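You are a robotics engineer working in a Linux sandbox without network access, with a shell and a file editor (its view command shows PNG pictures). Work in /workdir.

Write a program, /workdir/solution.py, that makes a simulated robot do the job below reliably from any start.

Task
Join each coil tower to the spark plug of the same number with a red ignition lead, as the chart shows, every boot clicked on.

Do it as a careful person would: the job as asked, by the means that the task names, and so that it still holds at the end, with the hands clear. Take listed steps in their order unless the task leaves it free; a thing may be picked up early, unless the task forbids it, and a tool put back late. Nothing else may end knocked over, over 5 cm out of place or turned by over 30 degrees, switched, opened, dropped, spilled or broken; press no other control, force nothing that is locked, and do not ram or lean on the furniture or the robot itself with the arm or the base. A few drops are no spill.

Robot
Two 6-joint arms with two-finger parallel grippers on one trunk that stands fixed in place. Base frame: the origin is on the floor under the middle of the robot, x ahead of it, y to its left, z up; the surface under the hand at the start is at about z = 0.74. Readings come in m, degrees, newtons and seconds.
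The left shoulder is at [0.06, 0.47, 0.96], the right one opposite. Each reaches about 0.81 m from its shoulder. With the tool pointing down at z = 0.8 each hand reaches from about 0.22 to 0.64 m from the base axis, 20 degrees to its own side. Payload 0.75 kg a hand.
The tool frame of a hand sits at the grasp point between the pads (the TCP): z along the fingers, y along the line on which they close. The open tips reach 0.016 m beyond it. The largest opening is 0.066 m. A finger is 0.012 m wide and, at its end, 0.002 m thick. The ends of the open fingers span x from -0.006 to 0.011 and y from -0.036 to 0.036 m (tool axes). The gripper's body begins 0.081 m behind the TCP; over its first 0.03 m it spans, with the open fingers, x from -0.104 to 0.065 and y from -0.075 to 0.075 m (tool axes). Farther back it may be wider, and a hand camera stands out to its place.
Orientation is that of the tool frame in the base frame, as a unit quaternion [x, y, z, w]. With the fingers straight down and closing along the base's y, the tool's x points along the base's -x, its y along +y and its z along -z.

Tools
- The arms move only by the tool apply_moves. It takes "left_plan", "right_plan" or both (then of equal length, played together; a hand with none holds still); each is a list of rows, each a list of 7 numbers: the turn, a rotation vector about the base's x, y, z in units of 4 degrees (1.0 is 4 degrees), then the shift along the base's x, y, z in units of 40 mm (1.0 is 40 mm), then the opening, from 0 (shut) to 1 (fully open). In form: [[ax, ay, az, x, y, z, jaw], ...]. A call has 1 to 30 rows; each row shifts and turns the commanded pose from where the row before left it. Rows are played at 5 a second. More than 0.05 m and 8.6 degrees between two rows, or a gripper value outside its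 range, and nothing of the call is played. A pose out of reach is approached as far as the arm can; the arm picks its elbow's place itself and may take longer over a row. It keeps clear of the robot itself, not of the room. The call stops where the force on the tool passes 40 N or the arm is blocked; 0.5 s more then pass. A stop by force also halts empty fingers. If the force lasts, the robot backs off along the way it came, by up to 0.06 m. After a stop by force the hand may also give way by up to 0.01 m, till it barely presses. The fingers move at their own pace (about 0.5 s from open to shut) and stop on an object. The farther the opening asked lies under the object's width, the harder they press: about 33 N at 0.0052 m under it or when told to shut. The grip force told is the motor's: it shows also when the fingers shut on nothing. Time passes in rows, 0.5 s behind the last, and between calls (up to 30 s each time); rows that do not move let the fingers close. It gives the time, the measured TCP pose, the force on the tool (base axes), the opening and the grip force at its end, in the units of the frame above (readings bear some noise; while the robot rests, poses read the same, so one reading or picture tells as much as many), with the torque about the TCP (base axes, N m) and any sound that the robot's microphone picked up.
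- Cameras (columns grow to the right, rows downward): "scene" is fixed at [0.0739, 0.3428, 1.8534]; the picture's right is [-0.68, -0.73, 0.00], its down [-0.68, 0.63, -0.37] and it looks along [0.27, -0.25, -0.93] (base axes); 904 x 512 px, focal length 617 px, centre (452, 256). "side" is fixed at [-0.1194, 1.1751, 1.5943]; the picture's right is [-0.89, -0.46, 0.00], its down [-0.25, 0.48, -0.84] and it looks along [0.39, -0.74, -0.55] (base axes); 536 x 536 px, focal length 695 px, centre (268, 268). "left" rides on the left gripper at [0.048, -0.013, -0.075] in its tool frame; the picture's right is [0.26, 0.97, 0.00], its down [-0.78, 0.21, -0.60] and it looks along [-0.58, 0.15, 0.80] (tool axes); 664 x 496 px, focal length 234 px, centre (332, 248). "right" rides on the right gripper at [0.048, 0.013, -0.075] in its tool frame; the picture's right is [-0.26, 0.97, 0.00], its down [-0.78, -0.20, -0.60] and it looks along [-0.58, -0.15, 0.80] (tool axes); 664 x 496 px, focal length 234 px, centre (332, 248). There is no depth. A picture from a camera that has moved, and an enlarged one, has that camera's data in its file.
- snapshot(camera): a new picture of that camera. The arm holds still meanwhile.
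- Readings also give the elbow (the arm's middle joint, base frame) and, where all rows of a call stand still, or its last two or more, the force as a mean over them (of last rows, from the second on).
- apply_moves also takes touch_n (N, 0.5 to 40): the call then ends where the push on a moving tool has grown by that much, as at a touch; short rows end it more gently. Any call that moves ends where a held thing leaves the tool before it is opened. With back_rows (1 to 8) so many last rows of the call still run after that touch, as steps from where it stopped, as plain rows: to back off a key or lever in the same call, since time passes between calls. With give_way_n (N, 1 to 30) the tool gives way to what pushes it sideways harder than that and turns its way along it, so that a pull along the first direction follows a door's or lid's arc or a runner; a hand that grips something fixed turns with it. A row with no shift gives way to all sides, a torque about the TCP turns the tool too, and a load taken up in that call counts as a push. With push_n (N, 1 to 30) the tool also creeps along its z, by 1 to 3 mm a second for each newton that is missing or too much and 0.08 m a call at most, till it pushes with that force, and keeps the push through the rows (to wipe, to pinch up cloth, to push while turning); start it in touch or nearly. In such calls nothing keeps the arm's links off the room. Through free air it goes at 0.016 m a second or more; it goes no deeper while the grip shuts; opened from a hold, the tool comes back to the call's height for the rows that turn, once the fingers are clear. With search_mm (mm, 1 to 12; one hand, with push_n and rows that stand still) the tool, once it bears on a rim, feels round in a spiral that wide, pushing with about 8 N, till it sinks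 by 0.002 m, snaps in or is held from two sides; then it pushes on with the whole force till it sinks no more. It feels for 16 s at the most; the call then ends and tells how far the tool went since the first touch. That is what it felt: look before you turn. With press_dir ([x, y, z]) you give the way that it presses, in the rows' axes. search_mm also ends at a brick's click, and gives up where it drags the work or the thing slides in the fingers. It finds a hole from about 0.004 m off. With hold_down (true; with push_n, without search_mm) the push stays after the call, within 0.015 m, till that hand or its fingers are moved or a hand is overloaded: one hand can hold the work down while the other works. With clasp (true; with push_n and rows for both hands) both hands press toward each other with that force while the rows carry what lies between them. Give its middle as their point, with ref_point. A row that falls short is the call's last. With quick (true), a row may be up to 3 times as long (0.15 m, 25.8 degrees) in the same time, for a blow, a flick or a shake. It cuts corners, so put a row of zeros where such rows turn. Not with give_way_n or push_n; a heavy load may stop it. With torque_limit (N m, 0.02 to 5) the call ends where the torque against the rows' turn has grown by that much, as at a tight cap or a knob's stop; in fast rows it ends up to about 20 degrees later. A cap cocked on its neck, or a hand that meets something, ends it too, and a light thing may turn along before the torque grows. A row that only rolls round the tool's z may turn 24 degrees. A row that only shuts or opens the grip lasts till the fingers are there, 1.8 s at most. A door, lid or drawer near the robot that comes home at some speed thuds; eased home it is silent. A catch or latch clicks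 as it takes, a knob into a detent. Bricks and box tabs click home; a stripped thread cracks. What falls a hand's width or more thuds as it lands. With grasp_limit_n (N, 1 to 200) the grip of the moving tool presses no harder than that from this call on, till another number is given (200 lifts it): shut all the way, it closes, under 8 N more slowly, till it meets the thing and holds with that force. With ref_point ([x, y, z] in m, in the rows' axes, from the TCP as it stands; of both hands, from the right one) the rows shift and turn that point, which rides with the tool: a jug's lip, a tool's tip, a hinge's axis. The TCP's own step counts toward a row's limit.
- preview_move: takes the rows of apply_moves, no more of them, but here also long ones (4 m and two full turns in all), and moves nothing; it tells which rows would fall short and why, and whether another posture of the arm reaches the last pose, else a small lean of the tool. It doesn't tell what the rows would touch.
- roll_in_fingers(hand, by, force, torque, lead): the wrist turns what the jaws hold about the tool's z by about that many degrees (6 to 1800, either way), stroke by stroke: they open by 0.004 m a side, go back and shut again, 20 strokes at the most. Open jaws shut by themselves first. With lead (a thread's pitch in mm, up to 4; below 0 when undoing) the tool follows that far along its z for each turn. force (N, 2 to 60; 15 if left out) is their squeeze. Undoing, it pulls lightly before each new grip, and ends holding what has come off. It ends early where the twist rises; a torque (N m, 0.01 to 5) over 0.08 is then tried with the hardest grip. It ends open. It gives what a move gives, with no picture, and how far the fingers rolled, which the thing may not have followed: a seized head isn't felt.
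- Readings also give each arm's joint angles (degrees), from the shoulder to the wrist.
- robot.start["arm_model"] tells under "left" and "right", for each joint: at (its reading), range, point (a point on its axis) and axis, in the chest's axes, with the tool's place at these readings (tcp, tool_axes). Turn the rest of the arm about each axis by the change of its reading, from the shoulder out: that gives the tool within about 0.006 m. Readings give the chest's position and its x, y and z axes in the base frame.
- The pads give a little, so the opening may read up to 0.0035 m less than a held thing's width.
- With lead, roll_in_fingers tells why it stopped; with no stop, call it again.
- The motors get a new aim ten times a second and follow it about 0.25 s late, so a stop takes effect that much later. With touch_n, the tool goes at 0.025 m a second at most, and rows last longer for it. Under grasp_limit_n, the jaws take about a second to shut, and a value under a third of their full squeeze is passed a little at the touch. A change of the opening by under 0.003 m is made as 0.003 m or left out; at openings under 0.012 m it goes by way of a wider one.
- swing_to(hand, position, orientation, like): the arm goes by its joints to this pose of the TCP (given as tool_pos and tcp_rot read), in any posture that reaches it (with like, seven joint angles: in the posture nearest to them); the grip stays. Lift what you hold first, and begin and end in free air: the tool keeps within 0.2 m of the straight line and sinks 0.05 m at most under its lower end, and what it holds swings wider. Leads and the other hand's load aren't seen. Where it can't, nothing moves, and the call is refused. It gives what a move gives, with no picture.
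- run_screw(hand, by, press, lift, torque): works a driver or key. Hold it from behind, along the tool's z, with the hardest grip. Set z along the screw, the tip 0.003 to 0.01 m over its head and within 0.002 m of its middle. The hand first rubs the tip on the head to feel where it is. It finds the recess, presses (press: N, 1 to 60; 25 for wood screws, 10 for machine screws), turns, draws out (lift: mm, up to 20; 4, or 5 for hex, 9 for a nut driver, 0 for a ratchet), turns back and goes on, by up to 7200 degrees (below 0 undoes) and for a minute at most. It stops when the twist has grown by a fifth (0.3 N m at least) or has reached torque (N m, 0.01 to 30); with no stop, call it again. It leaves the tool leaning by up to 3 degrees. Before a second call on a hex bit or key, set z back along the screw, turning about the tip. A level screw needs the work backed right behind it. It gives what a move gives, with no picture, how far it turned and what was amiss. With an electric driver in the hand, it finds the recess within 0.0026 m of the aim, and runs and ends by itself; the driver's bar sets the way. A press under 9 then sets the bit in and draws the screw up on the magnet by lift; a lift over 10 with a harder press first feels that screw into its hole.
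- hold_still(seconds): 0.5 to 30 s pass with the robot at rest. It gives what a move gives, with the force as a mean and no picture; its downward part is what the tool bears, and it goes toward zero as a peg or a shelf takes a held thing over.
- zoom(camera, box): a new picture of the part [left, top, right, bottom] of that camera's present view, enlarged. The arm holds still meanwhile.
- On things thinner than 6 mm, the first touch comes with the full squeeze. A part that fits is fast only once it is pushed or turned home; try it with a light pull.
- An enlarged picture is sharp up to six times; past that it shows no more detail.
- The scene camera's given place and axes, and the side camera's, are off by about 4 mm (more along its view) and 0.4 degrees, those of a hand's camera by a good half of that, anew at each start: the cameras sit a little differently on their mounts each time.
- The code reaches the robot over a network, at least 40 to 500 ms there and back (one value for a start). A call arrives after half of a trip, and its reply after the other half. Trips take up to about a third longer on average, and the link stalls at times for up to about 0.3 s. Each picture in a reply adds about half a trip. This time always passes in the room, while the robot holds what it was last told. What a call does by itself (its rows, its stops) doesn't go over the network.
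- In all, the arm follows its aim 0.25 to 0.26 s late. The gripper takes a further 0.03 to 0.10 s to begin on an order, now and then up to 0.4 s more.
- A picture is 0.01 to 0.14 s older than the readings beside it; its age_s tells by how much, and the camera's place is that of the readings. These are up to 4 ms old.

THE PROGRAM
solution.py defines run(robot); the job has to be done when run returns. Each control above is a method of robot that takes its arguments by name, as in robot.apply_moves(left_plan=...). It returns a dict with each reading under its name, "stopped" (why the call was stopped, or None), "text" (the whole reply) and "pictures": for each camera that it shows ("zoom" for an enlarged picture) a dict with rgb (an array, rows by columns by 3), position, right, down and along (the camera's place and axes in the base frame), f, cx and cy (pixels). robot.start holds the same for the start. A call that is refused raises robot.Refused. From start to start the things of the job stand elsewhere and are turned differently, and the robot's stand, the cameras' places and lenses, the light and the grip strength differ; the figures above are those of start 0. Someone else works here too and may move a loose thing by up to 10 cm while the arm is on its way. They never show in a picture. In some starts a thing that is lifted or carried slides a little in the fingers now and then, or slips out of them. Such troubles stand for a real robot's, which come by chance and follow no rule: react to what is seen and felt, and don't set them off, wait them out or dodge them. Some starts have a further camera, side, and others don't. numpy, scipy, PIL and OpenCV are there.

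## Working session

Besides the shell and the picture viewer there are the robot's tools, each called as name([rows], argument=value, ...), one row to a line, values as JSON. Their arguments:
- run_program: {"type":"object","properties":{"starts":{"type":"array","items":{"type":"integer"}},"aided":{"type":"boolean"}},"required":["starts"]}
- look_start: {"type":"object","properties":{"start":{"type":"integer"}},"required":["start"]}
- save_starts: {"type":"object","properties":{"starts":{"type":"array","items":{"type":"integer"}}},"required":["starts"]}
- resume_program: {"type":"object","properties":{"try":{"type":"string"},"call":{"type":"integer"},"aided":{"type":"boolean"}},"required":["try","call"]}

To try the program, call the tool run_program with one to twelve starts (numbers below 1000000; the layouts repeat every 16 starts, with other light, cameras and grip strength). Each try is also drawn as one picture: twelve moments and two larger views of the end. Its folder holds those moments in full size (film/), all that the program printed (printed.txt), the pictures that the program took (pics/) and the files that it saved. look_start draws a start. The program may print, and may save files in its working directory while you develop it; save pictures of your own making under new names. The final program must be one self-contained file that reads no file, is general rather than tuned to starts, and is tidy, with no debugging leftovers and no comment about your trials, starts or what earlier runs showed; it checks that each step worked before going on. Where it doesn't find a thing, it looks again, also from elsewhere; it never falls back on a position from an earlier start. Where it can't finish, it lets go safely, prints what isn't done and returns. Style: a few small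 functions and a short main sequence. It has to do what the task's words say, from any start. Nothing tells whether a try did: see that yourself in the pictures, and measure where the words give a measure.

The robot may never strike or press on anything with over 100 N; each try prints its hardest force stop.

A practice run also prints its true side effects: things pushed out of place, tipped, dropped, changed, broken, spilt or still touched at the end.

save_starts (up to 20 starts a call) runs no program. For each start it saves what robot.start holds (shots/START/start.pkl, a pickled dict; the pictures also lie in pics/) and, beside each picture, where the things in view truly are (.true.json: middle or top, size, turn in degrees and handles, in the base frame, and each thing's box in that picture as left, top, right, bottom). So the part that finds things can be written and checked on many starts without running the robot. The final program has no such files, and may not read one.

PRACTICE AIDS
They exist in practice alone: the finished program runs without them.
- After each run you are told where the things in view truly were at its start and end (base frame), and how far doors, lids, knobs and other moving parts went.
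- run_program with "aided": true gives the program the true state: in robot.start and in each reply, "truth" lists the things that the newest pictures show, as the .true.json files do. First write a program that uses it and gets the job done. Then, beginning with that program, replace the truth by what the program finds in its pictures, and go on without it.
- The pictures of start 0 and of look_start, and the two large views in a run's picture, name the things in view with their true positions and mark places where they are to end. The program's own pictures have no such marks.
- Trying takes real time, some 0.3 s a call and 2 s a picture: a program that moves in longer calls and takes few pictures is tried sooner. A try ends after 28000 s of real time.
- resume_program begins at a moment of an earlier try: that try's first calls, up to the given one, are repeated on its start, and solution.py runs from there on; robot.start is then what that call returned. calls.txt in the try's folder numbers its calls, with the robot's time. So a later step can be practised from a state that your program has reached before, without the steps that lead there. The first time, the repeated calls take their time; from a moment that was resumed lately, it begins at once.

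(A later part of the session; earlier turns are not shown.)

```bash
cd /workdir && cat src/60* src/70* src/90*
```

```text
# ---------------------------------------------------------------- planning

def filled(*spans):
    return np.array(list(product(*[np.linspace(low, high, 2 + int((high - low) / 12)) for low, high in spans]))) * MM


FINGERS = [filled((-2 - up / 3, 8 + up / 5), (-17 - 0.42 * up, 17 + 0.42 * up), (14 - up, 14 - up)) for up in range(0, 61, 12)]
GRIPPER = np.concatenate(FINGERS + [filled((-22, 25), (-42, 42), (-68, -46)), filled((-22, 22), (-75, 75), (-100, -68)),
                                    filled((-104, -55), (-23, 23), (-150, -98)), filled((35, 65), (-25, 25), (-95, -70))])
RIG_BOXES = [[(24, 110), (-205, 205), (-60, -41)], [(84, 500), (-205, 205), (-60, 72)], [(52, 84), (-195, -10), (-60, 46)],
             [(28, 84), (20, 190), (-60, 51)], [(-2, 52), (-176, 171), (-60, 6)]]
STAND = np.array([0.18, 0, 0.835])
TRAILING_DISTANCE = 0.19
DICE = np.random.default_rng(0)

# held is the boot's pose in the tool's frame; back is how far behind the boot's end its lead is taken.
Grasp = namedtuple("Grasp", "hand boot tool held back seats")


def chance(idle):
    """Noise on a cost, so that other ways get their turn after some steps without progress."""
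    return DICE.normal(0, 0.15 * max(0, idle - 1))


def hover_pose(tool):
    return frame([0, 0, 0.055] + 0.015 * unit(tool[:3, 0] * [1, 1, 0])) @ tool


def fits(hand, rig, tool, margin):
    """Whether a hand can take a pose and keep clear of the rig, its boots and the robot's stand."""
    if not (0.22 < hand.stretch(tool) < REACH + 0.01 - margin and abs(hand.twist(tool)) < 150 and hand.wrist_bend(tool) > 7):
        return False
    boxes = np.array(RIG_BOXES + [[(-35, 30), (post.y - 10, post.y + 10), (-60, 10)] for post in rig.posts if post.booted]) * MM
    points = place(tool, GRIPPER)
    local = place(inv(rig.pose), points)
    apart = np.maximum(boxes[:, None, :, 0] - local, local - boxes[:, None, :, 1]).clip(0)
    return min(norm(apart, axis=-1).min(), (points - STAND)[:, ::2].max(1).min()) > margin


def trailing_yaw(way):
    """How far a boot is turned ahead on a way to the left, so that its lead trails and stays on the table."""
    return 40 * np.clip(way / 0.2, -1, 1)


def flat(pose):
    return np.r_[pose[:2, 3], np.radians(yaw_of(pose[:3, 0]))]


def grasp_options(view, boot):
    """Yields (cost, spot, distance from the mouth) for places on a boot and on its lead where the fingers might close."""
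    for cost, hold in ((0, boot.kind.hold), (0.3, boot.kind.hold + 0.01)) if boot.seen else ():
        spot = ahead(boot.pose, -hold)
        beside = view.at(view.layers, laid(lattice((-8, 0, 8), (-20, -17, -14, 14, 17, 20)), flat(spot)[None]))
        across = view.at(view.layers, laid(lattice(range(-10, 11, 4), [0]), flat(spot)[None]))
        yield cost + 2 * (1 - beside[..., GREEN_SHARE].mean()) + 2 * across[..., RED_SHARE].mean(), spot, hold
    *_, (paths, _) = view.follow(boot, 0.26)
    for index in range(6, 36, 3):
        (x, y, _), way = paths[0, index], paths[0, index - 2, :2] - paths[0, index + 2, :2]
        spot = frame([x, y, TABLE + 0.009], heading(yaw_of(way)))
        beside = view.at(view.layers, laid(lattice((-8, 0, 8), (-24, -19, -14, -9, 9, 14, 19, 24)), flat(spot)[None]))
        doubt = view.at(view.toll, paths[:1, :index + 3, :2]).mean()
        yield 1.6 + 4 * index * STEP + 8 * (1 - beside[..., GREEN_SHARE].mean()) + 4 * doubt, spot, boot.kind.length + index * STEP


def choose_grasp(hands, rig, view, boot, post, idle):
    """The best grasp on a boot or its lead: one by which it can be seated on the post, else one to lay it elsewhere."""
    options = []
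    for (cost, spot, hold), hand, flip, pitch, roll in product(
            grasp_options(view, boot), hands, (0, 180), (PITCH, FAR_PITCH, 10, 0, -15), (0, -10, 10, -22, 22)):
        tool = grasp_pose(spot @ frame(axes=heading(flip)), pitch, roll)
        held, back = ahead(inv(grasp_pose(frame(axes=heading(flip)), pitch)), hold), max(0, hold - boot.kind.length)
        straight = post and hand in post.hands and not back and not flip and pitch >= PITCH and abs(roll) <= 10
        lean = post.lean(hand, held) / MOST_LEAN if straight else np.inf
        cost += 0.3 * lean ** 4 if lean <= 1 else 1.3
        cost += flip / 400 + abs(pitch - (0 if flip else PITCH)) / 100 + abs(roll) / 80 + chance(idle)
        options.append((cost, Grasp(hand, boot, tool, held, back, lean <= 1)))
    for cost, grasp in sorted(options, key=lambda option: option[0]):
        if fits(grasp.hand, rig, grasp.tool, 0.006) and fits(grasp.hand, rig, hover_pose(grasp.tool), 0.003):
            note("grasp", cost, grasp)  # DEV
            return grasp
    raise Trouble("the boot is not to be had")


def choose_place(rig, view, grasp, post, anchor, idle):
    """The tool's pose for laying a boot where it lies free and a hand that serves its post can take it up.
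    anchor is the post that holds the lead's other end, if any."""
    kind, giver, old = grasp.boot.kind, grasp.hand, grasp.boot.pose[:2, 3]
    taker = giver if grasp.back or giver in post.hands else post.hands[0]
    points = np.array(list(product(np.arange(0.27, 0.5, 0.015), np.arange(-0.45, 0.46, 0.015))))
    if grasp.back:
        way = unit(old - points)
        spots = np.c_[points + way * (grasp.back + kind.length), np.arctan2(way[:, 1], way[:, 0])]
        costs = 10 * (grasp.back + kind.length + 0.06 - norm(old - points, axis=1)).clip(0) + 0.5 * np.abs(spots[:, 2])
    else:
        spots = np.c_[np.repeat(points + [kind.hold, 0], 7, 0), np.tile(np.radians(np.arange(-45, 46, 15)), len(points))]
        points = np.repeat(points, 7, 0)
        costs = 0.5 * np.abs(spots[:, 2] - np.radians(trailing_yaw(spots[:, 1] - old[1]))) + 8 * (0.44 - spots[:, 0]).clip(0)
    for width, weight in ((24, 5), (40, 1.5)):
        ground = laid(lattice(np.linspace(-kind.length / MM - 5, 10, 12), np.linspace(-width, width, 13)), spots)
        costs += weight * (1 - view.at(view.layers, ground)[..., GREEN_SHARE].mean(1))
    costs += norm(spots[:, :2] - old, axis=1) * 0.5 + 20 * (0.08 - view.at(view.table, spots[:, None, :2])[:, 0]).clip(0)
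    if anchor:
        costs += 100 * (norm(points - anchor.pose[:2, 3], axis=1) - 0.7 * (LEAD_LENGTH - grasp.back)).clip(0)
    fallback = None
    for x, y, yaw in spots[np.argsort(costs + [0.3 * chance(idle) for _ in costs])]:
        boot = frame([x, y, TABLE + kind.radius], heading(np.degrees(yaw)))
        tools = (leaning(boot, lean, grasp.held) for lean in (0, -12, 12, -24, 24))
        tool = next((tool for tool in tools if fits(giver, rig, tool, 0.015)), None)
        if tool is not None and fits(taker, rig, boot @ inv(usual_hold(kind)), 0.025):
            return tool
        fallback = tool if fallback is None else fallback
    if fallback is None:
        raise Trouble("there is no room to lay the boot down")
    return fallback


def effort(boot, post):
    """How hard it is to bring a boot to a post; over 1 where it has to change hands."""
    tool = boot.pose @ inv(usual_hold(boot.kind, FAR_PITCH))
    return min((hand.stretch(tool) > REACH) + post.distance(hand) ** 4 for hand in post.hands)


def choose_lead(rig, view, idle):
    """The next lead and its pair of posts. The pairs are shared out so that few boots have to change hands;
    those that do go early, while the table is free, but no lead is laid over loose boots."""
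    pairs = rig.open_pairs()
    leads = view.leads(len(pairs))
    if not leads:
        raise Trouble("no loose boot is to be seen")
    places = [[rig.local(boot.pose)[1] for boot in lead] for lead in leads]
    efforts = np.array([[sum(effort(boot, pair[boot.kind.name]) for boot in lead) for pair in pairs] for lead in leads])
    options = []
    for row, column in zip(*linear_sum_assignment(efforts * [[1 + 0.1 * abs(np.mean(ys))] for ys in places])):
        span = places[row] + [(post.y + 70 * post.kind.side) * MM for post in pairs[column].values()]
        covered = sum(min(span) < y < max(span) for other, ys in enumerate(places) if other != row for y in ys)
        urgency = efforts[row, column] - 2 * covered - abs(np.mean(places[row])) + 3 * chance(idle)
        options.append((urgency, leads[row], pairs[column]))
    note("leads", options, places)  # DEV
    return max(options, key=lambda option: option[0])[1:]


def choose_end(hands, rig, view, lead, pair, idle):
    """The boot to move next: the one that has to cross over, unless seating it would drag the other under a lead."""
    side = np.sign(sum(rig.local(boot.pose)[1] for boot in lead))
    far, *near = sorted(lead, key=lambda boot: side * boot.kind.side)
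    post = pair[far.kind.name]
    drags = any(other.booted and side * (other.y - post.y) > TRAILING_DISTANCE / MM for other in rig.posts)
    return near[0] if near and drags and choose_grasp(hands, rig, view, far, post, 0).seats else far


# ---------------------------------------------------------------- handling a boot

CARRY_HEIGHT, CLEAR_DEPTH, THREADED = 0.845, -0.08, 0.0065
LOOSE, LEAD_GRIP, MOST_PULL = 0.03, 0.0003, 20


def red_pixels(picture):
    return cv2.blur(colour_layers(picture)[..., RED_SHARE], (9, 9)) > 0.1


def find_boot(hand, view, boot):
    """A boot's exact pose, seen from the hand over it, and whether a lead runs over it or close by."""
    shape, half = boot_shape(boot.kind), boot.kind.length / 2
    middle = ahead(boot.pose, -half)
    picture, hidden = hand.look(middle[:3, 3], 1.8)
    leads, found = red_pixels(picture), []
    for height, pitch in product((0, 0.01, 0.02, 0.03, 0.04), (-14, 0, 14)):
        pose = frame(view.at_level(middle[:3, 3], middle[2, 3] + height), middle[:3, :3] @ heading(0, pitch))
        poses = ahead(pose_grid(pose, 0.012 * np.eye(3)[:2], 2 * MM, range(-15, 16, 5)), half)
        found.append(search(shape, poses, picture, hidden | leads, picture.f / 100, 100))
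    found.sort(key=lambda option: -option[1])
    fit = max((refine(shape, pose, [(picture, hidden | leads)], [5 * MM] * 4 + [8, 6], None, (8, 5, 3, 3)) for pose, _ in found[:4]),
              key=lambda fit: fit.share)
    crowded = leads[cover([Part(block((-boot.kind.hold / MM - 12, 0), (-20, 20), (0, 40)), None, "room")], fit.pose, picture)].mean() > 0.02
    note("fit", "lying", shape, boot.pose, found[0][1], fit, picture, hidden | leads, crowded)  # DEV
    if fit.share < 0.55 or found[0][1] < 0.35:
        raise Trouble("the boot is not where it was seen")
    return fit.pose, crowded


def find_held(hand, kind, held):
    """A held boot's exact pose in the tool's frame."""
    shape, guess, pad = boot_shape(kind, hand.opening), hand.pose @ held, place(hand.pose, PAD)
    picture, hidden = hand.look(place(guess, [-kind.length / 2, 0, 0]), 2.5)
    tilted = [frame(pad, turn(guess[:3, 1] * np.radians(angle))) @ frame(-pad) @ guess for angle in range(-18, 19, 3)]
    poses = np.concatenate([pose_grid(pose, [guess[:3, 0] * 0.014, guess[:3, 2] * 0.008], MM) for pose in tilted])
    pose, score = search(shape, poses, picture, hidden, picture.f / 130, 150)
    fit = refine(shape, pose, [(picture, hidden)], [4 * MM, MM, 3 * MM, 0.01, 4, 1.5])
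    body = cover(shape[:2], fit.pose, picture) & ~hidden
    note("fit", "held", shape, guess, score, fit, picture, hidden, round((red_pixels(picture) & body).sum() / (1 + body.sum()), 2))  # DEV
    if fit.share < 0.5 or (red_pixels(picture) & body).sum() > 0.3 * body.sum():
        raise Trouble("the boot does not lie right in the fingers")
    return inv(hand.pose) @ fit.pose


def part_leads(hand, tool):
    """Comes down onto a boot with the fingers together and opens them there, to push other leads aside."""
    hand.grip(0.002)
    for height in (0.04, 0.021):
        hand.move(raised(tool, height), 0.008)
    hand.grip(LOOSE)


def pick(rig, view, grasp):
    hand, boot, tool = grasp.hand, grasp.boot, grasp.tool
    hand.jaw = LOOSE / FULL_OPENING
    hand.come_over(hover_pose(tool))
    hand.move(hover_pose(tool), 0.02)
    if not grasp.back:
        pose, crowded = find_boot(hand, view, boot)
        tool = pose @ inv(boot.pose) @ tool
        if not fits(hand, rig, tool, 0):
            raise Trouble("the boot lies out of the hand's way")
        if crowded:
            part_leads(hand, tool)
    hand.touch_down(tool)
    note("pose", "down", hand, tool)  # DEV
    hand.grip(0)
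    hand.rise(CARRY_HEIGHT)
    note("pose", "lifted", hand, tool)  # DEV
    thinnest, thickest = (LEAD_GRIP, 0.009) if grasp.back else (0.008, 2 * boot.kind.radius + 0.002)
    if not thinnest < hand.opening < thickest:
        raise Trouble("the grasp failed")


def drawn_back(rig, pose):
    """A pose brought straight back from among the posts or from beside the rig."""
    return frame(rig.pose[:3, 0] * min(0, CLEAR_DEPTH - rig.local(pose)[0])) @ pose


def carry(rig, grasp, goal, anchored):
    """Takes a boot round the rig's corner and along its front, to a place over a goal."""
    hand, goal = grasp.hand, raised(goal, CARRY_HEIGHT - goal[2, 3])
    corner = drawn_back(rig, hand.pose)
    way = goal[:3, 3] - corner[:3, 3]
    axes = heading(trailing_yaw(way[1]) - yaw_of((goal @ grasp.held)[:3, 0])) @ goal[:3, :3]
    route = [frame(corner[:3, 3] + share * way, axes) for share in (0.1, 0.7)]
    if anchored or grasp.back or not all(fits(hand, rig, pose, 0) for pose in route):
        route = [corner]
    for pose in route + [goal]:
        if norm(hand.reading("force")) > MOST_PULL:
            raise Trouble("the lead is caught")
        hand.move(pose, 0.02)


def release(hand):
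    hand.grip(LOOSE)
    hand.move(hand.pose @ frame([0, 0, -0.045]), 0.01)
    hand.jaw = 1.0


def aim(hand, rig, post, held):
    """Brings a boot close before its post and trims the hand's pose by the view past it."""
    hand.move(frame([0, -0.008 * hand.side, 0]) @ post.tool_for(hand, held, -0.025), 0.008)
    picture, hidden = hand.look(place(post.pose, [0, 0, 0.005]), 2.5)
    hidden |= cover(boot_shape(post.kind), hand.pose @ held, picture, 6)
    fit = refine(rig.shape(), rig.pose, [(picture, hidden)], [3 * MM] * 3 + [0.3] * 3)
    note("aim", rig, post, fit, picture, hidden)  # DEV
    if fit.share > 0.35:
        hand.trim = hand.error(fit.pose, rig.pose)


def push_home(hand, post, held):
    """Presses a boot along its post ever harder, till it has clicked, has missed the post or slides in the fingers."""
    axis = post.pose[:3, 0]
    hand.snapped, depths = False, [post.depth(hand.pose @ held)] * 2
    with suppress(Trouble):
        for force in range(2, 46, 2):
            last = hand.snapped
            hand.exert((force - 2 * last) * axis, (depths[-1] - depths[-2]) * axis)
            note("push", force, hand, post, held)  # DEV
            depths.append(post.depth(hand.pose @ held))
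            if last or (force >= 10 and depths[-1] < THREADED) or depths[-1] > post.kind.seat + 0.01:
                break
    post.booted = hand.snapped or post.depth(hand.pose @ held) > THREADED
    with suppress(Trouble):
        hand.exert(0 * axis)
    note("push", 0, hand, post, held)  # DEV
    post.clicked = hand.snapped


def seat(hand, rig, post, held):
    for _ in range(3):
        hand.trim = np.zeros(6)
        hand.move(post.tool_for(hand, held, -0.07), 0.01)
        held = find_held(hand, post.kind, held)
        aim(hand, rig, post, held)
        for depth in (-0.012, -0.006, 0, 0.005):
            hand.move(post.tool_for(hand, held, depth), 0.004)
        push_home(hand, post, held)
        if post.booted:
            return
    raise Trouble(f"the boot does not go onto {post}")


def press_on(post):
    """Takes a boot that has stuck on its post by the tail, where it cannot slide, and presses it home."""
    hand, held = post.hands[0], ahead(usual_hold(post.kind), post.kind.length - post.kind.hold + 0.003)
    tool = post.tool_for(hand, held, post.kind.seat - 0.007)
    hand.jaw = LOOSE / FULL_OPENING
    hand.come_over(tool @ frame([0, 0, -0.045]))
    for height in (0.045, 0.02, 0.008, 0.001):
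        hand.move(tool @ frame([0, 0, -height]), 0.01)
    hand.grip(0)
    push_home(hand, post, held)
    release(hand)


def set_down(hand, rig):
    """After a mishap: brings what the hand still holds down to the table, clear of the rig."""
    hand.rise(TABLE + POST_HEIGHT)
    hand.move(drawn_back(rig, hand.pose), 0.015)
    hand.touch_down(raised(hand.pose, TABLE + 0.022 - hand.pose[2, 3]))


def withdraw(hand, rig):
    """Leaves a hand empty and parked, whatever it was doing."""
    if hand.jaw == 0 and hand.opening > LEAD_GRIP:
        with suppress(Trouble):
            set_down(hand, rig)
    for _ in range(3):
        with suppress(Trouble):
            if hand.jaw == 0:
                release(hand)
            return hand.park()


# ---------------------------------------------------------------- the job

STRAY_COST, RESTING_COST, PATIENCE = 20, 6, 12


def quarters(robot, hands):
    """The scene camera's view in four enlarged parts, each with the pixels that the hands hide."""
    lens = Picture(robot.start["pictures"]["scene"])
    pictures = [enlarged(robot, "scene", lens, lens.size * middle, 2) for middle in product((0.25, 0.75), repeat=2)]
    grippers = [Part(place(hand.pose, GRIPPER), None, "gripper") for hand in hands]
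    return [(picture, cover(grippers, np.eye(4), picture, 16)) for picture in pictures]


def peek(hand, rig):
    """A hand's view of the table round its end of the rig."""
    spot = place(rig.pose, [0.06, 0.24 * hand.side, -POST_HEIGHT])
    hand.jaw = 1.0
    hand.come_over(tool_pose(spot + [-0.1, 0, 0.2], 0, 15))
    view = hand.look(spot, 1.5)
    hand.park()
    return view


def survey(robot, hands, rig):
    """A map of the table. Where boots are missing, the hands fill in what the rig hides."""
    view = Overview(quarters(robot, hands), rig)
    if len(view.boots) < sum(not post.booted for post in rig.posts):
        peeks = [peek(hand, rig) for hand in hands]
        view = Overview(quarters(robot, hands) + peeks, rig)
    note("view", view, robot)  # DEV
    return view


def partner(rig, view, anchor, kind):
    """The loose boot on the lead that hangs from a post, and by how much it beats the next best.
    A boot that still rests where it did before this lead was begun is less likely."""
    own, other = ([boot for boot in view.boots if boot.kind is wanted] for wanted in (anchor.kind, kind))
    ends = [Boot(anchor.kind, ahead(anchor.pose, anchor.kind.seat))] + own
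    count = len(rig.open_pairs())
    costs = np.array([view.links(end, other) for end in ends])
    costs[0] += [RESTING_COST * any(norm(gap(boot.pose, old.pose)[:2]) < 0.006 for old in rig.resting.get(count, ())) for boot in other]
    rest, totals = np.minimum(costs[1:], STRAY_COST) - STRAY_COST, []
    for index, cost in enumerate([*costs[0], STRAY_COST * (3 if len(other) >= count else 1)]):
        others = rest[:, np.arange(len(other)) != index]
        totals.append(cost + others[linear_sum_assignment(others)].sum())
    note("partner", view, ends, other, costs, totals)  # DEV
    best = int(np.argmin(totals))
    if best == len(other):
        return view.last_seen(ends[0], kind), 0
    return other[best], np.delete(totals, best).min() - totals[best]


def move_boot(hands, rig, view, boot, post, idle, anchor=None, sure=True):
    """Seats a boot on its post, or lays it where that can be done next."""
    grasp = choose_grasp(hands, rig, view, boot, post if sure else None, idle)
    hand = grasp.hand
    goal = post.tool_for(hand, grasp.held, -0.07) if grasp.seats else choose_place(rig, view, grasp, post, anchor, idle)
    note("goal", grasp, post, goal)  # DEV
    pick(rig, view, grasp)
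    carry(rig, grasp, goal, anchor)
    if grasp.seats:
        seat(hand, rig, post, grasp.held)
    else:
        hand.touch_down(goal)
    release(hand)


def begin_lead(hands, rig, view, idle):
    """Moves a boot of a loose lead."""
    rig.resting.setdefault(len(rig.open_pairs()), view.boots)
    lead, pair = choose_lead(rig, view, idle)
    boot = choose_end(hands, rig, view, lead, pair, idle)
    move_boot(hands, rig, view, boot, pair[boot.kind.name], idle)


def finish_lead(hands, rig, view, anchor, idle):
    """Moves the loose boot of the lead that hangs from a post; it is seated only once it is surely that lead's."""
    post = next(post for post in rig.posts if post.number == anchor.number and post is not anchor)
    boot, margin = partner(rig, view, anchor, post.kind)
    move_boot(hands, rig, view, boot, post, idle, anchor, margin > (4 if idle < 3 else 1))


def advance(robot, hands, rig, idle):
    """Does the next step of the job; idle counts the steps since the last progress."""
    stuck = [post for post in rig.posts if post.booted and not post.clicked]
    anchors = [post for pair in rig.open_pairs() for post in pair.values() if post.booted]
    if not rig.posts:
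        rig.find(robot, hands)
    elif not rig.posts[0].number:
        rig.read(hands)
    elif stuck:
        press_on(stuck[0])
    elif anchors:
        finish_lead(hands, rig, survey(robot, hands, rig), anchors[0], idle)
    else:
        begin_lead(hands, rig, survey(robot, hands, rig), idle)


def run(robot):
    hands, rig = [Hand(robot, name) for name in ("left", "right")], Rig()
    scores = []
    while True:
        for hand in hands:
            withdraw(hand, rig)
        rig.check(robot)
        scores.append(sum(1 + bool(post.number) + post.booted + post.clicked for post in rig.posts))
        missing = [str(post) for post in rig.posts if not post.clicked] if rig.posts else ["any post"]
        idle = len(scores) - 1 - int(np.argmax(scores))
        if not missing or idle == PATIENCE:
            break
        try:
            advance(robot, hands, rig, idle)
        except Trouble as trouble:
            print(trouble)
    print("Not done: no boot is clicked onto " + ", ".join(missing) if missing else "All four leads are clicked on.")
```

```bash
cd /workdir && ls runs/028_start73 | head -80; cat dev/logger.py dev/full.py; cat dev/tr.sh; cat dev/replay.py
```

```text
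calls.txt
d001_sight.jpg
d002_sight.jpg
d003_sight.jpg
d004_sight.jpg
d005_sight.jpg
d006_sight.jpg
d007_sight.jpg
d008_sight.jpg
d009_sight.jpg
d010_sight.jpg
d011_sight.jpg
d012_sight.jpg
d013_sight.jpg
d014_view.jpg
d015_lying.jpg
d016_held.jpg
d017_aim.jpg
d018_view.jpg
d019_partner.jpg
d020_lying.jpg
d021_held.jpg
d022_aim.jpg
d023_view.jpg
d024_lying.jpg
d025_view.jpg
d026_lying.jpg
d027_held.jpg
d028_aim.jpg
d029_view.jpg
d030_partner.jpg
d031_lying.jpg
d032_held.jpg
d033_view.jpg
d034_partner.jpg
d035_lying.jpg
d036_held.jpg
d037_aim.jpg
film
film.png
pics
printed.txt
solution.py


import pickle, time
np.set_printoptions(precision=4, suppress=True, linewidth=200)
class Logged:
    def __init__(s, robot):
        s.r, s.start, s.Refused, s.log = robot, robot.start, robot.Refused, []
    def __getattr__(s, name):
        def call(**kw):
            r = getattr(s.r, name)(**kw)
            s.log.append((name, kw, {k: v for k, v in r.items() if k != 'pictures'}))
            if r.get('stopped'): print('STOP', len(s.log), r['stopped'])
            return r
        return call
    def save(s): pickle.dump((s.log, {k: v for k, v in s.start.items() if k != 'pictures'}), open('log.pkl', 'wb'))
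def ypr(T):
    e = Rotation.from_matrix(T[:3, :3]).as_euler('ZXY', degrees=True); return np.round([e[0], -e[2], e[1]], 1)
def show(h, tag=''):
    print(tag, len(h.robot.log), h.name, 't', h.reply['time_s'], h.pose[:3, 3], ypr(h.pose @ DOWN), 'F', h.reading('force'), 'w', h.opening, h.reading('joint angles'))
def dump(im, name): cv2.imwrite(name, im)
def draw(parts,T,pic,hid=None,im=None,gamma=.7):
    if im is None: im=np.ascontiguousarray((255*(pic.rgb/255)**gamma).astype(np.uint8)[:,:,::-1])
    e=outline(parts,T,pic,hid)
    if len(e.points):
        t,w=match(e,T,pic,pic.blurred(.8),3);J,m=misfit(T,pic,e,t)
        for q,a,b in zip(pic.pixels(place(T,e.points[:,:3])),w,m): cv2.circle(im,tuple(np.round(q).astype(int)),1,(0,255,255) if a>.3 and abs(b)<1.2 else (255,0,255),-1)
    return im
def run(robot):
    robot = Logged(robot)
    try: experiment(robot)
    finally: robot.save()
N = [0]
def rel(A, B):
    D = inv(A) @ B; return f'{np.round(D[:3, 3] * 1000, 1)} {ypr(D)}'
def dbg(im, tag):
    N[0] += 1; cv2.imwrite(f'd{N[0]:03d}_{tag}.jpg', im); return N[0]
def note(what, *a):
    if what == 'sight':
        spot, fit, pic, hid, rig, h = a; P = inv(rig.pose) @ spot
        print('sight', dbg(draw(rig.shape(), fit.pose, pic, hid), 'sight'), h.name[0], round(P[1, 3] * 1000), round(fit.share, 2), rel(rig.pose @ P, fit.pose @ P), np.round(np.degrees(h.offsets[:7]), 1))
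    elif what == 'digits': print('sight digits', np.round(a[0].ratings, 2))
    else: note2(what, *a)
def paint(o):
    L = o.layers; grid = np.mgrid[:520, :1040].transpose(1, 2, 0) * CELL + CORNER; im = np.zeros((520, 1040, 3), np.uint8)
    for p, h in o.views[::-1]:
        px = p.pixels(np.dstack([grid, np.full(grid.shape[:2], LEAD_LEVEL)])); m = p.holds(px, -1); im[m] = sample(p.rgb, px)[m][:, ::-1]
    c = lambda p: tuple(int(v) for v in np.round((np.asarray(p)[:2] - CORNER) / CELL)[::-1])
    for b in o.boots: cv2.arrowedLine(im, c(place(b.pose, [-b.kind.length, 0, 0])), c(b.pose[:3, 3]), (255, 255, 0) if b.kind is GREY else (0, 255, 255), 1)
    return im, c
def crop(im): return np.ascontiguousarray(im[::-1, ::-1][130:500, 120:-120])
S = {'boots': []}
def note2(what, *a):
    if what == 'boot': S['boots'].append(f'{a[0].name[0]}{a[2].max():.2f}')
    if what == 'view':
        view, robot = a; im, c = paint(view)
        print('\nVIEW', dbg(crop(im), 'view'), 'call', len(robot.log), 't', robot.log[-1][2].get('time_s'), ' '.join(S['boots']), 'views', len(view.views), 'chk', *S.get('chk', [])); S['boots'] = []; S['chk'] = []
    if what == 'partner':
        view, ends, other, costs, totals = a; im, c = paint(view)
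        n = 0
        for i, e in enumerate(ends if other else []):
            j = np.argmin(totals[:-1]) if i == 0 else costs[i].argmin()
            cv2.polylines(im, [np.array([c(q) for q in view.dev[id(e), j]])], False, (255, 255, 255) if i == 0 else (255, 0, 0), 1)
            if i == 0: n = (len(view.dev[id(e), j]) - 1) * STEP
        print('partner', dbg(crop(im), 'partner'), np.round(costs[0], 1), 'totals', np.round(np.array(totals) - min(totals), 1), 'len', round(n, 3))
    if what == 'check' and (a[0].booted or a[1] > .2): S.setdefault('chk', []).append(f"{'+' if a[0].booted else '-'}{a[1]:.2f}")
    if what == 'grasp':
        S['cost'] = a[0]
    if what == 'goal':
        g, post, goal = a; B = goal @ g.held
        print('grasp', g.hand.name[0], post, 'c', round(S['cost'], 1), f'back {g.back:.2f}' if g.back else '', '' if g.boot.seen else 'HIDDEN', np.round(g.boot.pose[:2, 3], 2), ypr(g.tool @ DOWN).round(), 'SEAT' if g.seats else f'LAY {np.round(B[:2, 3], 2)} {ypr(B)[0]}')
    if what == 'leads':
        print('partner leads', *[f"{u:.1f}:#{p['tower'].number}{np.round(ys, 2)}" for (u, l, p), ys in zip(*a)])
    if what == 'fit':
        tag, shape, guess, score, fit, pic, hid, extra = a
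        print(tag, dbg(draw(shape, fit.pose, pic, hid), tag), round(score, 2), round(fit.share, 2), rel(guess, fit.pose), extra)
    if what == 'pose':
        tag, h, goal = a; print(tag, len(h.robot.log), rel(goal @ DOWN, h.pose @ DOWN) if tag == 'down' else '', 'z', round(h.pose[2, 3], 4), 'w', h.opening, h.reading('force'))
    if what == 'aim':
        rig, post, fit, pic, hid = a; P = frame([0, post.y * MM, 0])
        print('aim', dbg(draw(rig.shape(), fit.pose, pic, hid), 'aim'), post, round(fit.share, 2), rel(rig.pose @ P, fit.pose @ P))
    if what == 'push':
        f, h, post, held = a; B = inv(post.pose) @ h.pose @ held
        print('  push', len(h.robot.log), f, np.round(B[:3, 3] * 1000, 1), ypr(B), h.reading('force'), h.opening, h.reply.get('heard') or '')
def experiment(robot): real_run(robot)
def experiment(robot):
    import sys, io
    out, sys.stdout = sys.stdout, io.StringIO()
    try: real_run(robot)
    finally:
        text, sys.stdout = sys.stdout.getvalue(), out
        open('trace.txt', 'w').write(text)
        keep = [l[:60] for l in text.split('\n') if l and not l.lstrip().startswith(('sight', 'VIEW', 'grasp ', 'lying', 'down', 'lifted', 'held', 'aim', 'push', 'partner'))]
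        print('views', text.count('VIEW'), 'snaps', text.count(' snap'), '|', ' | '.join(keep[-12:]))
        import re
        print('snap at', *[m for m in re.findall(r'push \d+ (\d+) .* snap', text)], '| held by tail', text.count('PRESS_ON'))
_press_on = press_on
def press_on(post): print('PRESS_ON', post); _press_on(post)
#!/bin/sh
grep -v "^  push\|^sight\|^$" /workdir/runs/$1*/trace.txt | sed 's/ t None//; s/ views . chk.*//; s/  */ /g' | cut -c1-${2:-130}
"""replay(run, hook): runs the run's own program on its recorded replies; hook(ns, robot, what, *a) gets the notes."""
import sys,glob,pickle,os,io,contextlib; sys.path.insert(0,'/workdir/dev'); import util, numpy as np
class Done(Exception): pass
class Fake:
    class Refused(Exception): pass
    def __init__(s, run, last=10**9):
        s.run=glob.glob(f'/workdir/runs/{run}*')[0]; s.full,st=pickle.load(open(s.run+'/log.pkl','rb')); s.log=[]; s.last=min(last,len(s.full))
        s.start=dict(st,pictures=s.pics(0)); s.files=sorted((f for f in glob.glob(s.run+'/pics/*.png') if '/000_' not in f),key=lambda f:int(os.path.basename(f).split('_')[0]))
    def pics(s,i): return {os.path.basename(f)[:-4].split('_',1)[1].split('_')[0]:util.load(f) for f in glob.glob(f'{s.run}/pics/{i:03d}_*.png')}
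    def __getattr__(s,name):
        def call(**kw):
            if len(s.log)>=s.last: raise Done
            e=s.full[len(s.log)]; s.log.append(e)
            if e[0]!=name: print('diverged',len(s.log),name,e[0],file=sys.stderr); raise Done
            p={}
            if name in('zoom','snapshot'): p={'zoom' if name=='zoom' else kw['camera']:util.load(s.files.pop(0))}
            return dict(e[2],pictures=p)
        return call
def replay(run,hook,last=10**9):
    r=Fake(run,last); ns={}; exec(open(r.run+'/solution.py').read(),ns)
    ns['note']=lambda *a: hook(ns,r,*a)
    with contextlib.suppress(Done), contextlib.redirect_stdout(io.StringIO()): ns['real_run'](r)
    return ns,r
```

```bash
cd /workdir && wc runs/028_start73/printed.txt; tail -8 runs/028_start73/calls.txt | cut -c1-300; ls runs/028_start73/pics | tail -5; ls -la runs/028_start73/ | tail -12; cat runs/028_start70/trace.txt | head -40 | cut -c1-170
```

```text
0 0 0 runs/028_start73/printed.txt
254 346.9 s apply_moves
255 348.6 s apply_moves
256 351.7 s apply_moves
257 351.9 s snapshot
258 352.1 s zoom
259 352.4 s zoom
260 352.6 s zoom
261 352.9 s zoom
294_zoom.png
295_zoom.json
295_zoom.png
296_zoom.json
296_zoom.png
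-rw-r--r--  1 agent agent   84906 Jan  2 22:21 d031_lying.jpg
-rw-r--r--  1 agent agent   84763 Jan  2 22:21 d032_held.jpg
-rw-r--r--  1 agent agent   89475 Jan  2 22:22 d033_view.jpg
-rw-r--r--  1 agent agent   92996 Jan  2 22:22 d034_partner.jpg
-rw-r--r--  1 agent agent   79400 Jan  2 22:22 d035_lying.jpg
-rw-r--r--  1 agent agent   83278 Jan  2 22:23 d036_held.jpg
-rw-r--r--  1 agent agent   93442 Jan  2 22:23 d037_aim.jpg
drwxr-xr-x  2 agent agent    4096 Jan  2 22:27 film
-rw-r--r--  1 agent agent 1308078 Jan  1  1970 film.png
drwxr-xr-x  2 agent agent    4096 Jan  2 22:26 pics
-rw-r--r--  1 agent agent       0 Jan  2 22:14 printed.txt
-rw-r--r--  1 agent agent   68307 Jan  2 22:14 solution.py
sight 1 l 100 0.46 [-2.5 35.1 -0.3] [-4.6 -0.8  0.9] [0. 0. 0. 0. 0. 0. 0.]
sight 2 l 165 0.34 [13.4  0.1 -0.8] [-0.6  1.  -1.1] [ 2.2  5.2  0.  -7.8 -0.7  2.3  6.3]
sight 3 l 165 0.17 [-11.2   2.4  10.7] [ 1.2 -7.  -1.2] [ 2.2  5.2  0.  -7.8 -0.7  2.3  6.3]
sight 4 l 165 0.29 [12.8 -1.5  0.9] [-1.1  0.9 -1.2] [ 2.2  5.2  0.  -7.8 -0.7  2.3  6.3]
sight 5 l 125 0.39 [ 8.7 -0.9 -0.9] [-0.9  0.7 -1.3] [ 2.2  5.2  0.  -7.8 -0.7  2.3  6.3]
sight 6 l 125 0.39 [ 9.4 -1.5 -0.7] [-0.8  0.8 -1.3] [ 2.2  5.2  0.  -7.8 -0.7  2.3  6.3]
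sight 7 l 125 0.39 [ 7.5 -1.1 -1.3] [-0.8  0.7 -1.2] [ 2.2  5.2  0.  -7.8 -0.7  2.3  6.3]
sight 8 l 85 0.58 [ 3.8  0.5 -2.5] [-0.7  0.8 -1.2] [ 2.2  5.2  0.  -7.8 -0.7  2.3  6.3]
sight digits [1.   0.5  0.45 0.25]
sight 9 l 45 0.54 [-2.7  2.3 -3.1] [-0.5  0.5 -0.9] [ 2.3  5.1  0.  -7.7 -0.6  3.   6.5]
sight digits [0.41 0.8  0.99 0.36]
sight 10 l -35 0.5 [-4.6  8.  -1.9] [-0.   0.5 -0.8] [ 2.3  4.8  0.  -7.8 -0.5  3.6  6.3]
sight digits [0.04 0.06 0.05 0.04]
sight 11 r -100 0.78 [  1.5 -14.7  -2.9] [ 0.2 -0.9 -4.5] [0. 0. 0. 0. 0. 0. 0.]
sight 12 r -170 0.71 [ 0.1 -0.1  1.8] [-0.2  0.2 -0.3] [-0.1 -1.7  0.   1.9  1.7 -4.1  0.4]
sight digits [0.28 0.17 0.23 0.93]
sight 13 r -125 0.65 [ 0.3 -0.2  1.1] [ 0.   0.2 -0.2] [-0.2 -1.6  0.   2.   1.8 -4.3  0.3]
sight digits [0.4  0.65 0.94 0.23]
sight 14 r -80 0.67 [1.6 0.1 0.9] [ 0.   0.2 -0.1] [-0.2 -1.6  0.   2.   1.9 -4.4  0.3]
sight digits [0.44 0.93 0.67 0.2 ]
sight 15 r -35 0.73 [2.  0.7 0.8] [ 0.1  0.2 -0.1] [-0.1 -1.5  0.   1.9  1.9 -4.4  0.3]
sight digits [0.92 0.42 0.36 0.16]
sight 16 r 45 0.8 [1.4 1.9 0.2] [ 0.4 -0.5 -0.3] [-0.  -1.3  0.   1.8  2.  -4.4  0.4]
sight digits [0.92 1.8  1.73 0.63]
sight 17 r 85 0.77 [1.3 0.9 0.5] [ 0.1 -0.1 -0.1] [ 0.1 -1.1  0.   1.5  1.9 -4.3  0.7]
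sight digits [1.46 1.32 1.45 0.59]
sight 18 r 125 0.79 [ 1.   0.7 -0.2] [ 0.1 -0.1 -0.1] [ 0.2 -1.   0.   1.4  1.8 -4.2  0.8]
sight digits [0.99 0.51 0.46 0.23]
a number is not to be made out
sight 19 l 100 0.46 [-2.6 35.5 -0.5] [-4.7 -1.   1.1] [0. 0. 0. 0. 0. 0. 0.]
sight 20 l 165 0.22 [-9.3  2.   9.6] [-0.5 -7.7 -1.2] [ 2.2  5.1  0.  -7.8 -0.7  2.2  6.4]
sight 21 l 165 0.17 [-10.4   2.7  11.1] [ 1.3 -7.1 -1.3] [ 2.2  5.1  0.  -7.8 -0.7  2.2  6.4]
sight 22 l 165 0.29 [12.9 -2.   1.4] [-0.9  1.1 -1.3] [ 2.2  5.1  0.  -7.8 -0.7  2.2  6.4]
sight 23 l 125 0.39 [ 8.5 -0.3 -0.9] [-0.6  0.9 -1.5] [ 2.2  5.1  0.  -7.8 -0.7  2.2  6.4]
sight 24 l 125 0.39 [ 9.3 -1.8 -0.7] [-0.7  0.9 -1.4] [ 2.2  5.1  0.  -7.8 -0.7  2.2  6.4]
sight 25 l 125 0.39 [ 8.  -1.6 -0.6] [-0.7  0.7 -1.4] [ 2.2  5.1  0.  -7.8 -0.7  2.2  6.4]
sight 26 l 85 0.59 [ 4.2  1.4 -2.4] [-0.5  0.7 -1.2] [ 2.2  5.1  0.  -7.8 -0.7  2.2  6.4]
sight digits [0.99 0.53 0.44 0.3 ]
sight 27 l 45 0.53 [-3.1  1.9 -2.9] [-0.5  0.5 -1.1] [ 2.4  5.   0.  -7.6 -0.7  2.7  6.6]
sight digits [0.44 0.8  0.99 0.33]
```

```bash
cd /workdir && ls runs | tail -14; nproc; free -g
```

```text
027_start62
027_start63
028_start64
028_start65
028_start68
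028_start69
028_start70
028_start71
028_start72
028_start73
028_start74
028_start75
028_start78
028_start79
2
               total        used        free      shared  buff/cache   available
Mem:               3           0           3           0           0           3
Swap:              0           0           0
```

```bash
cd /workdir && cat dev/lib.py dev/util.py dev/t13.py dev/t15.py; ls dev; ls runs/028_start73/pics | head -20; cat runs/028_start73/pics/296_zoom.json
```

```text
import sys,glob,pickle,json,time; sys.path.insert(0,'/workdir/dev')
exec(''.join(open(f).read() for f in sorted(glob.glob('/workdir/src/*.py'))))
import util
np.set_printoptions(precision=3,suppress=True,linewidth=200)
def bgr(pic,gamma=.7): return np.ascontiguousarray((255*(pic.rgb/255)**gamma).astype(np.uint8)[:,:,::-1])
def draw(parts,T,pic,hid=None,im=None,gamma=.7):
    if im is None: im=bgr(pic,gamma)
    e=outline(parts,T,pic,hid)
    if len(e.points):
        t,w=match(e,T,pic,pic.blurred(.8),3);J,m=misfit(T,pic,e,t)
        for q,a,b in zip(pic.pixels(place(T,e.points[:,:3])),w,m): cv2.circle(im,tuple(np.round(q).astype(int)),1,(0,255,255) if a>.3 and abs(b)<1.2 else (255,0,255),-1)
    return im
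def pic(f): return Picture(util.load(f))
def ypr(T):
    e=Rotation.from_matrix(T[:3,:3]).as_euler('ZXY',degrees=True); return np.array([e[0],-e[2],e[1]])
import numpy as np, json, cv2, pickle, glob
def load(path):
    path=path.replace('.png','').replace('.json','')
    p=json.load(open(path+'.json'))
    for k in ('position','right','down','along'): p[k]=np.array(p[k])
    p['rgb']=cv2.imread(path+'.png')[:,:,::-1].copy()
    return p
def ray(p,u,v):
    d=p['along']+p['right']*(u-p['cx'])/p['f']+p['down']*(v-p['cy'])/p['f']
    return d/np.linalg.norm(d)
def tri(obs):
    A=np.zeros((3,3));b=np.zeros(3)
    for p,u,v in obs:
        d=ray(p,u,v);M=np.eye(3)-np.outer(d,d);A+=M;b+=M@p['position']
    return np.linalg.solve(A,b)
def onz(p,u,v,z):
    d=ray(p,u,v);return p['position']+d*(z-p['position'][2])/d[2]
def proj(p,X):
    d=np.asarray(X,float)-p['position'];z=d@p['along']
    return np.stack([p['cx']+p['f']*(d@p['right'])/z,p['cy']+p['f']*(d@p['down'])/z],-1)
def montage(files,out,cols=2,w=None):
    ims=[cv2.imread(f) if isinstance(f,str) else f for f in files]
    h0,w0=ims[0].shape[:2]
    w=w or w0; h=int(h0*w/w0)
    o=[]
    for f,i in zip(files,ims):
        s=min(w/i.shape[1],h/i.shape[0]); j=cv2.resize(i,None,fx=s,fy=s,interpolation=cv2.INTER_AREA)[:h,:w]
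        c=np.zeros((h,w,3),np.uint8); c[:j.shape[0],:j.shape[1]]=j
        if isinstance(f,str): cv2.putText(c,f.split('/')[-1][:-4],(3,14),0,0.5,(0,255,255),1)
        o.append(c)
    while len(o)%cols: o.append(np.zeros_like(o[0]))
    cv2.imwrite(out,np.vstack([np.hstack(o[i:i+cols]) for i in range(0,len(o),cols)]))
from replay import *
import cv2
run=sys.argv[1]; maps=[]
def hook(ns,r,what,*a):
    if what=='view': raise SystemExit if False else StopIteration if False else None
r=Fake(run); ns={}; exec(open(r.run+'/solution.py').read(),ns); ns['note']=lambda *a:None
O=ns['Overview']; init=O.__init__
def new(s,views,rig):
    init(s,views,rig); maps.append((len(r.log),[(dict(rgb=p.rgb.astype(np.uint8),pose=p.pose,f=p.f,centre=p.centre),h) for p,h in views],rig.pose,[(p.y,p.booted,p.number) for p in rig.posts],[(b.kind.name,b.pose) for b in s.boots],{k:v for k,v in next(e[2] for e in r.log[::-1] if e[0]=='apply_moves').items() if 'tool_pos' in k or 'tcp_rot' in k}))
O.__init__=new
with contextlib.suppress(Done), contextlib.redirect_stdout(io.StringIO()): ns['real_run'](r)
pickle.dump(maps,open(f'/tmp/maps_{run}.pkl','wb')); print(run,[(m[0],len(m[1]),len(m[4])-sum(not b for _,b,_ in m[3])) for m in maps if len(m[4])!=sum(not b for _,b,_ in m[3]) or len(m[1])>4])
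exec(open('/workdir/dev/lib.py').read()); exec(open('/workdir/dev/full.py').read().split('S = {')[0])
S={}
def note(w,*a): S[w]=a
class Rb: pass
rigs=pickle.load(open('/workdir/dev/rigs.pkl','rb')); ims=[]
for n in map(int,sys.argv[1:]):
    r=Rb(); r.start=pickle.load(open(f'/workdir/shots/{n}/start.pkl','rb')); hands=[Hand(r,k) for k in('left','right')]
    rig=Rig(); rig.pose=rigs[n]; rig.posts=[Post(k,y,rig.pose,hands) for k in KINDS for y in k.posts]
    for p,num in zip(rig.posts,(4,1,3,2,1,2,3,4)): p.number=None
    out=[]
    for h in hands:
        p=Picture(r.start['pictures'][h.name]); p.pose=h.pose@h.mount; hid=cover(finger_shapes(h.opening),h.pose,p,3)
        h.move=lambda *a:None; h.look=lambda *a:(p,hid); t=time.time(); spot=rig.pose@frame([.03,.1*h.side,0])
        try: rig.sight(h,spot,np.eye(4),.06)
        except Trouble: out.append('FAIL')
        fit=S['sight'][1]; D=inv(spot)@fit.pose@inv(rig.pose)@spot
        out.append(f'{fit.share:.2f} {(D[:3,3]*1e3).round()} {ypr(D).round()}'); ims.append(draw(rig.shape(),fit.pose,p,hid)[100:480])
    print(n,*out,round(time.time()-t,1))
util.montage(ims,'/workdir/pics/m.png',6,310)
a2.py
arm.py
ba1.py
ba2.py
ba3.py
ba4.py
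ba5.py
ba6.py
ba7.py
ba8.py
base.py
calls.py
cams.pkl
e1.py
e10.py
e11.py
e12.py
e13.py
e14.py
e2.py
e3.py
e4.py
e5.py
e6.py
e7.py
e8.py
e9.py
ed.py
fin.pkl
full.py
k1.py
k2.py
k3.py
lib.py
logger.py
mdl.py
mon.py
obs_027_start48.pkl
obs_027_start49.pkl
obs_027_start51.pkl
obs_027_start54.pkl
obs_027_start58.pkl
obs_027_start60.pkl
obs_027_start62.pkl
obs_027_start63.pkl
replay.py
rig.pkl
rigp.pkl
rigs.pkl
src_ctx4a
src_ctx5a
src_ctx6a
t1.py
t10.py
t11.py
t12.py
t13.py
t14.py
t15.py
t16.py
t17.py
t18.py
t2.py
t3.py
t4.py
t5.py
t6.py
t7.py
t8.py
t9.py
tr.sh
util.py
000_left.json
000_left.png
000_right.json
000_right.png
000_scene.json
000_scene.png
000_side.json
000_side.png
003_scene.json
003_scene.png
004_scene.json
004_scene.png
005_scene.json
005_scene.png
008_zoom.json
008_zoom.png
011_zoom.json
011_zoom.png
013_zoom.json
013_zoom.png
{"position": [0.5014, -0.1602, 1.9224], "right": [0.3269, 0.945, 0.0], "down": [0.9399, -0.3251, -0.1043], "along": [-0.0986, 0.0341, -0.9945], "f": 1011.9, "cx": 0.0, "cy": 0.0, "age_s": 0.041}
```

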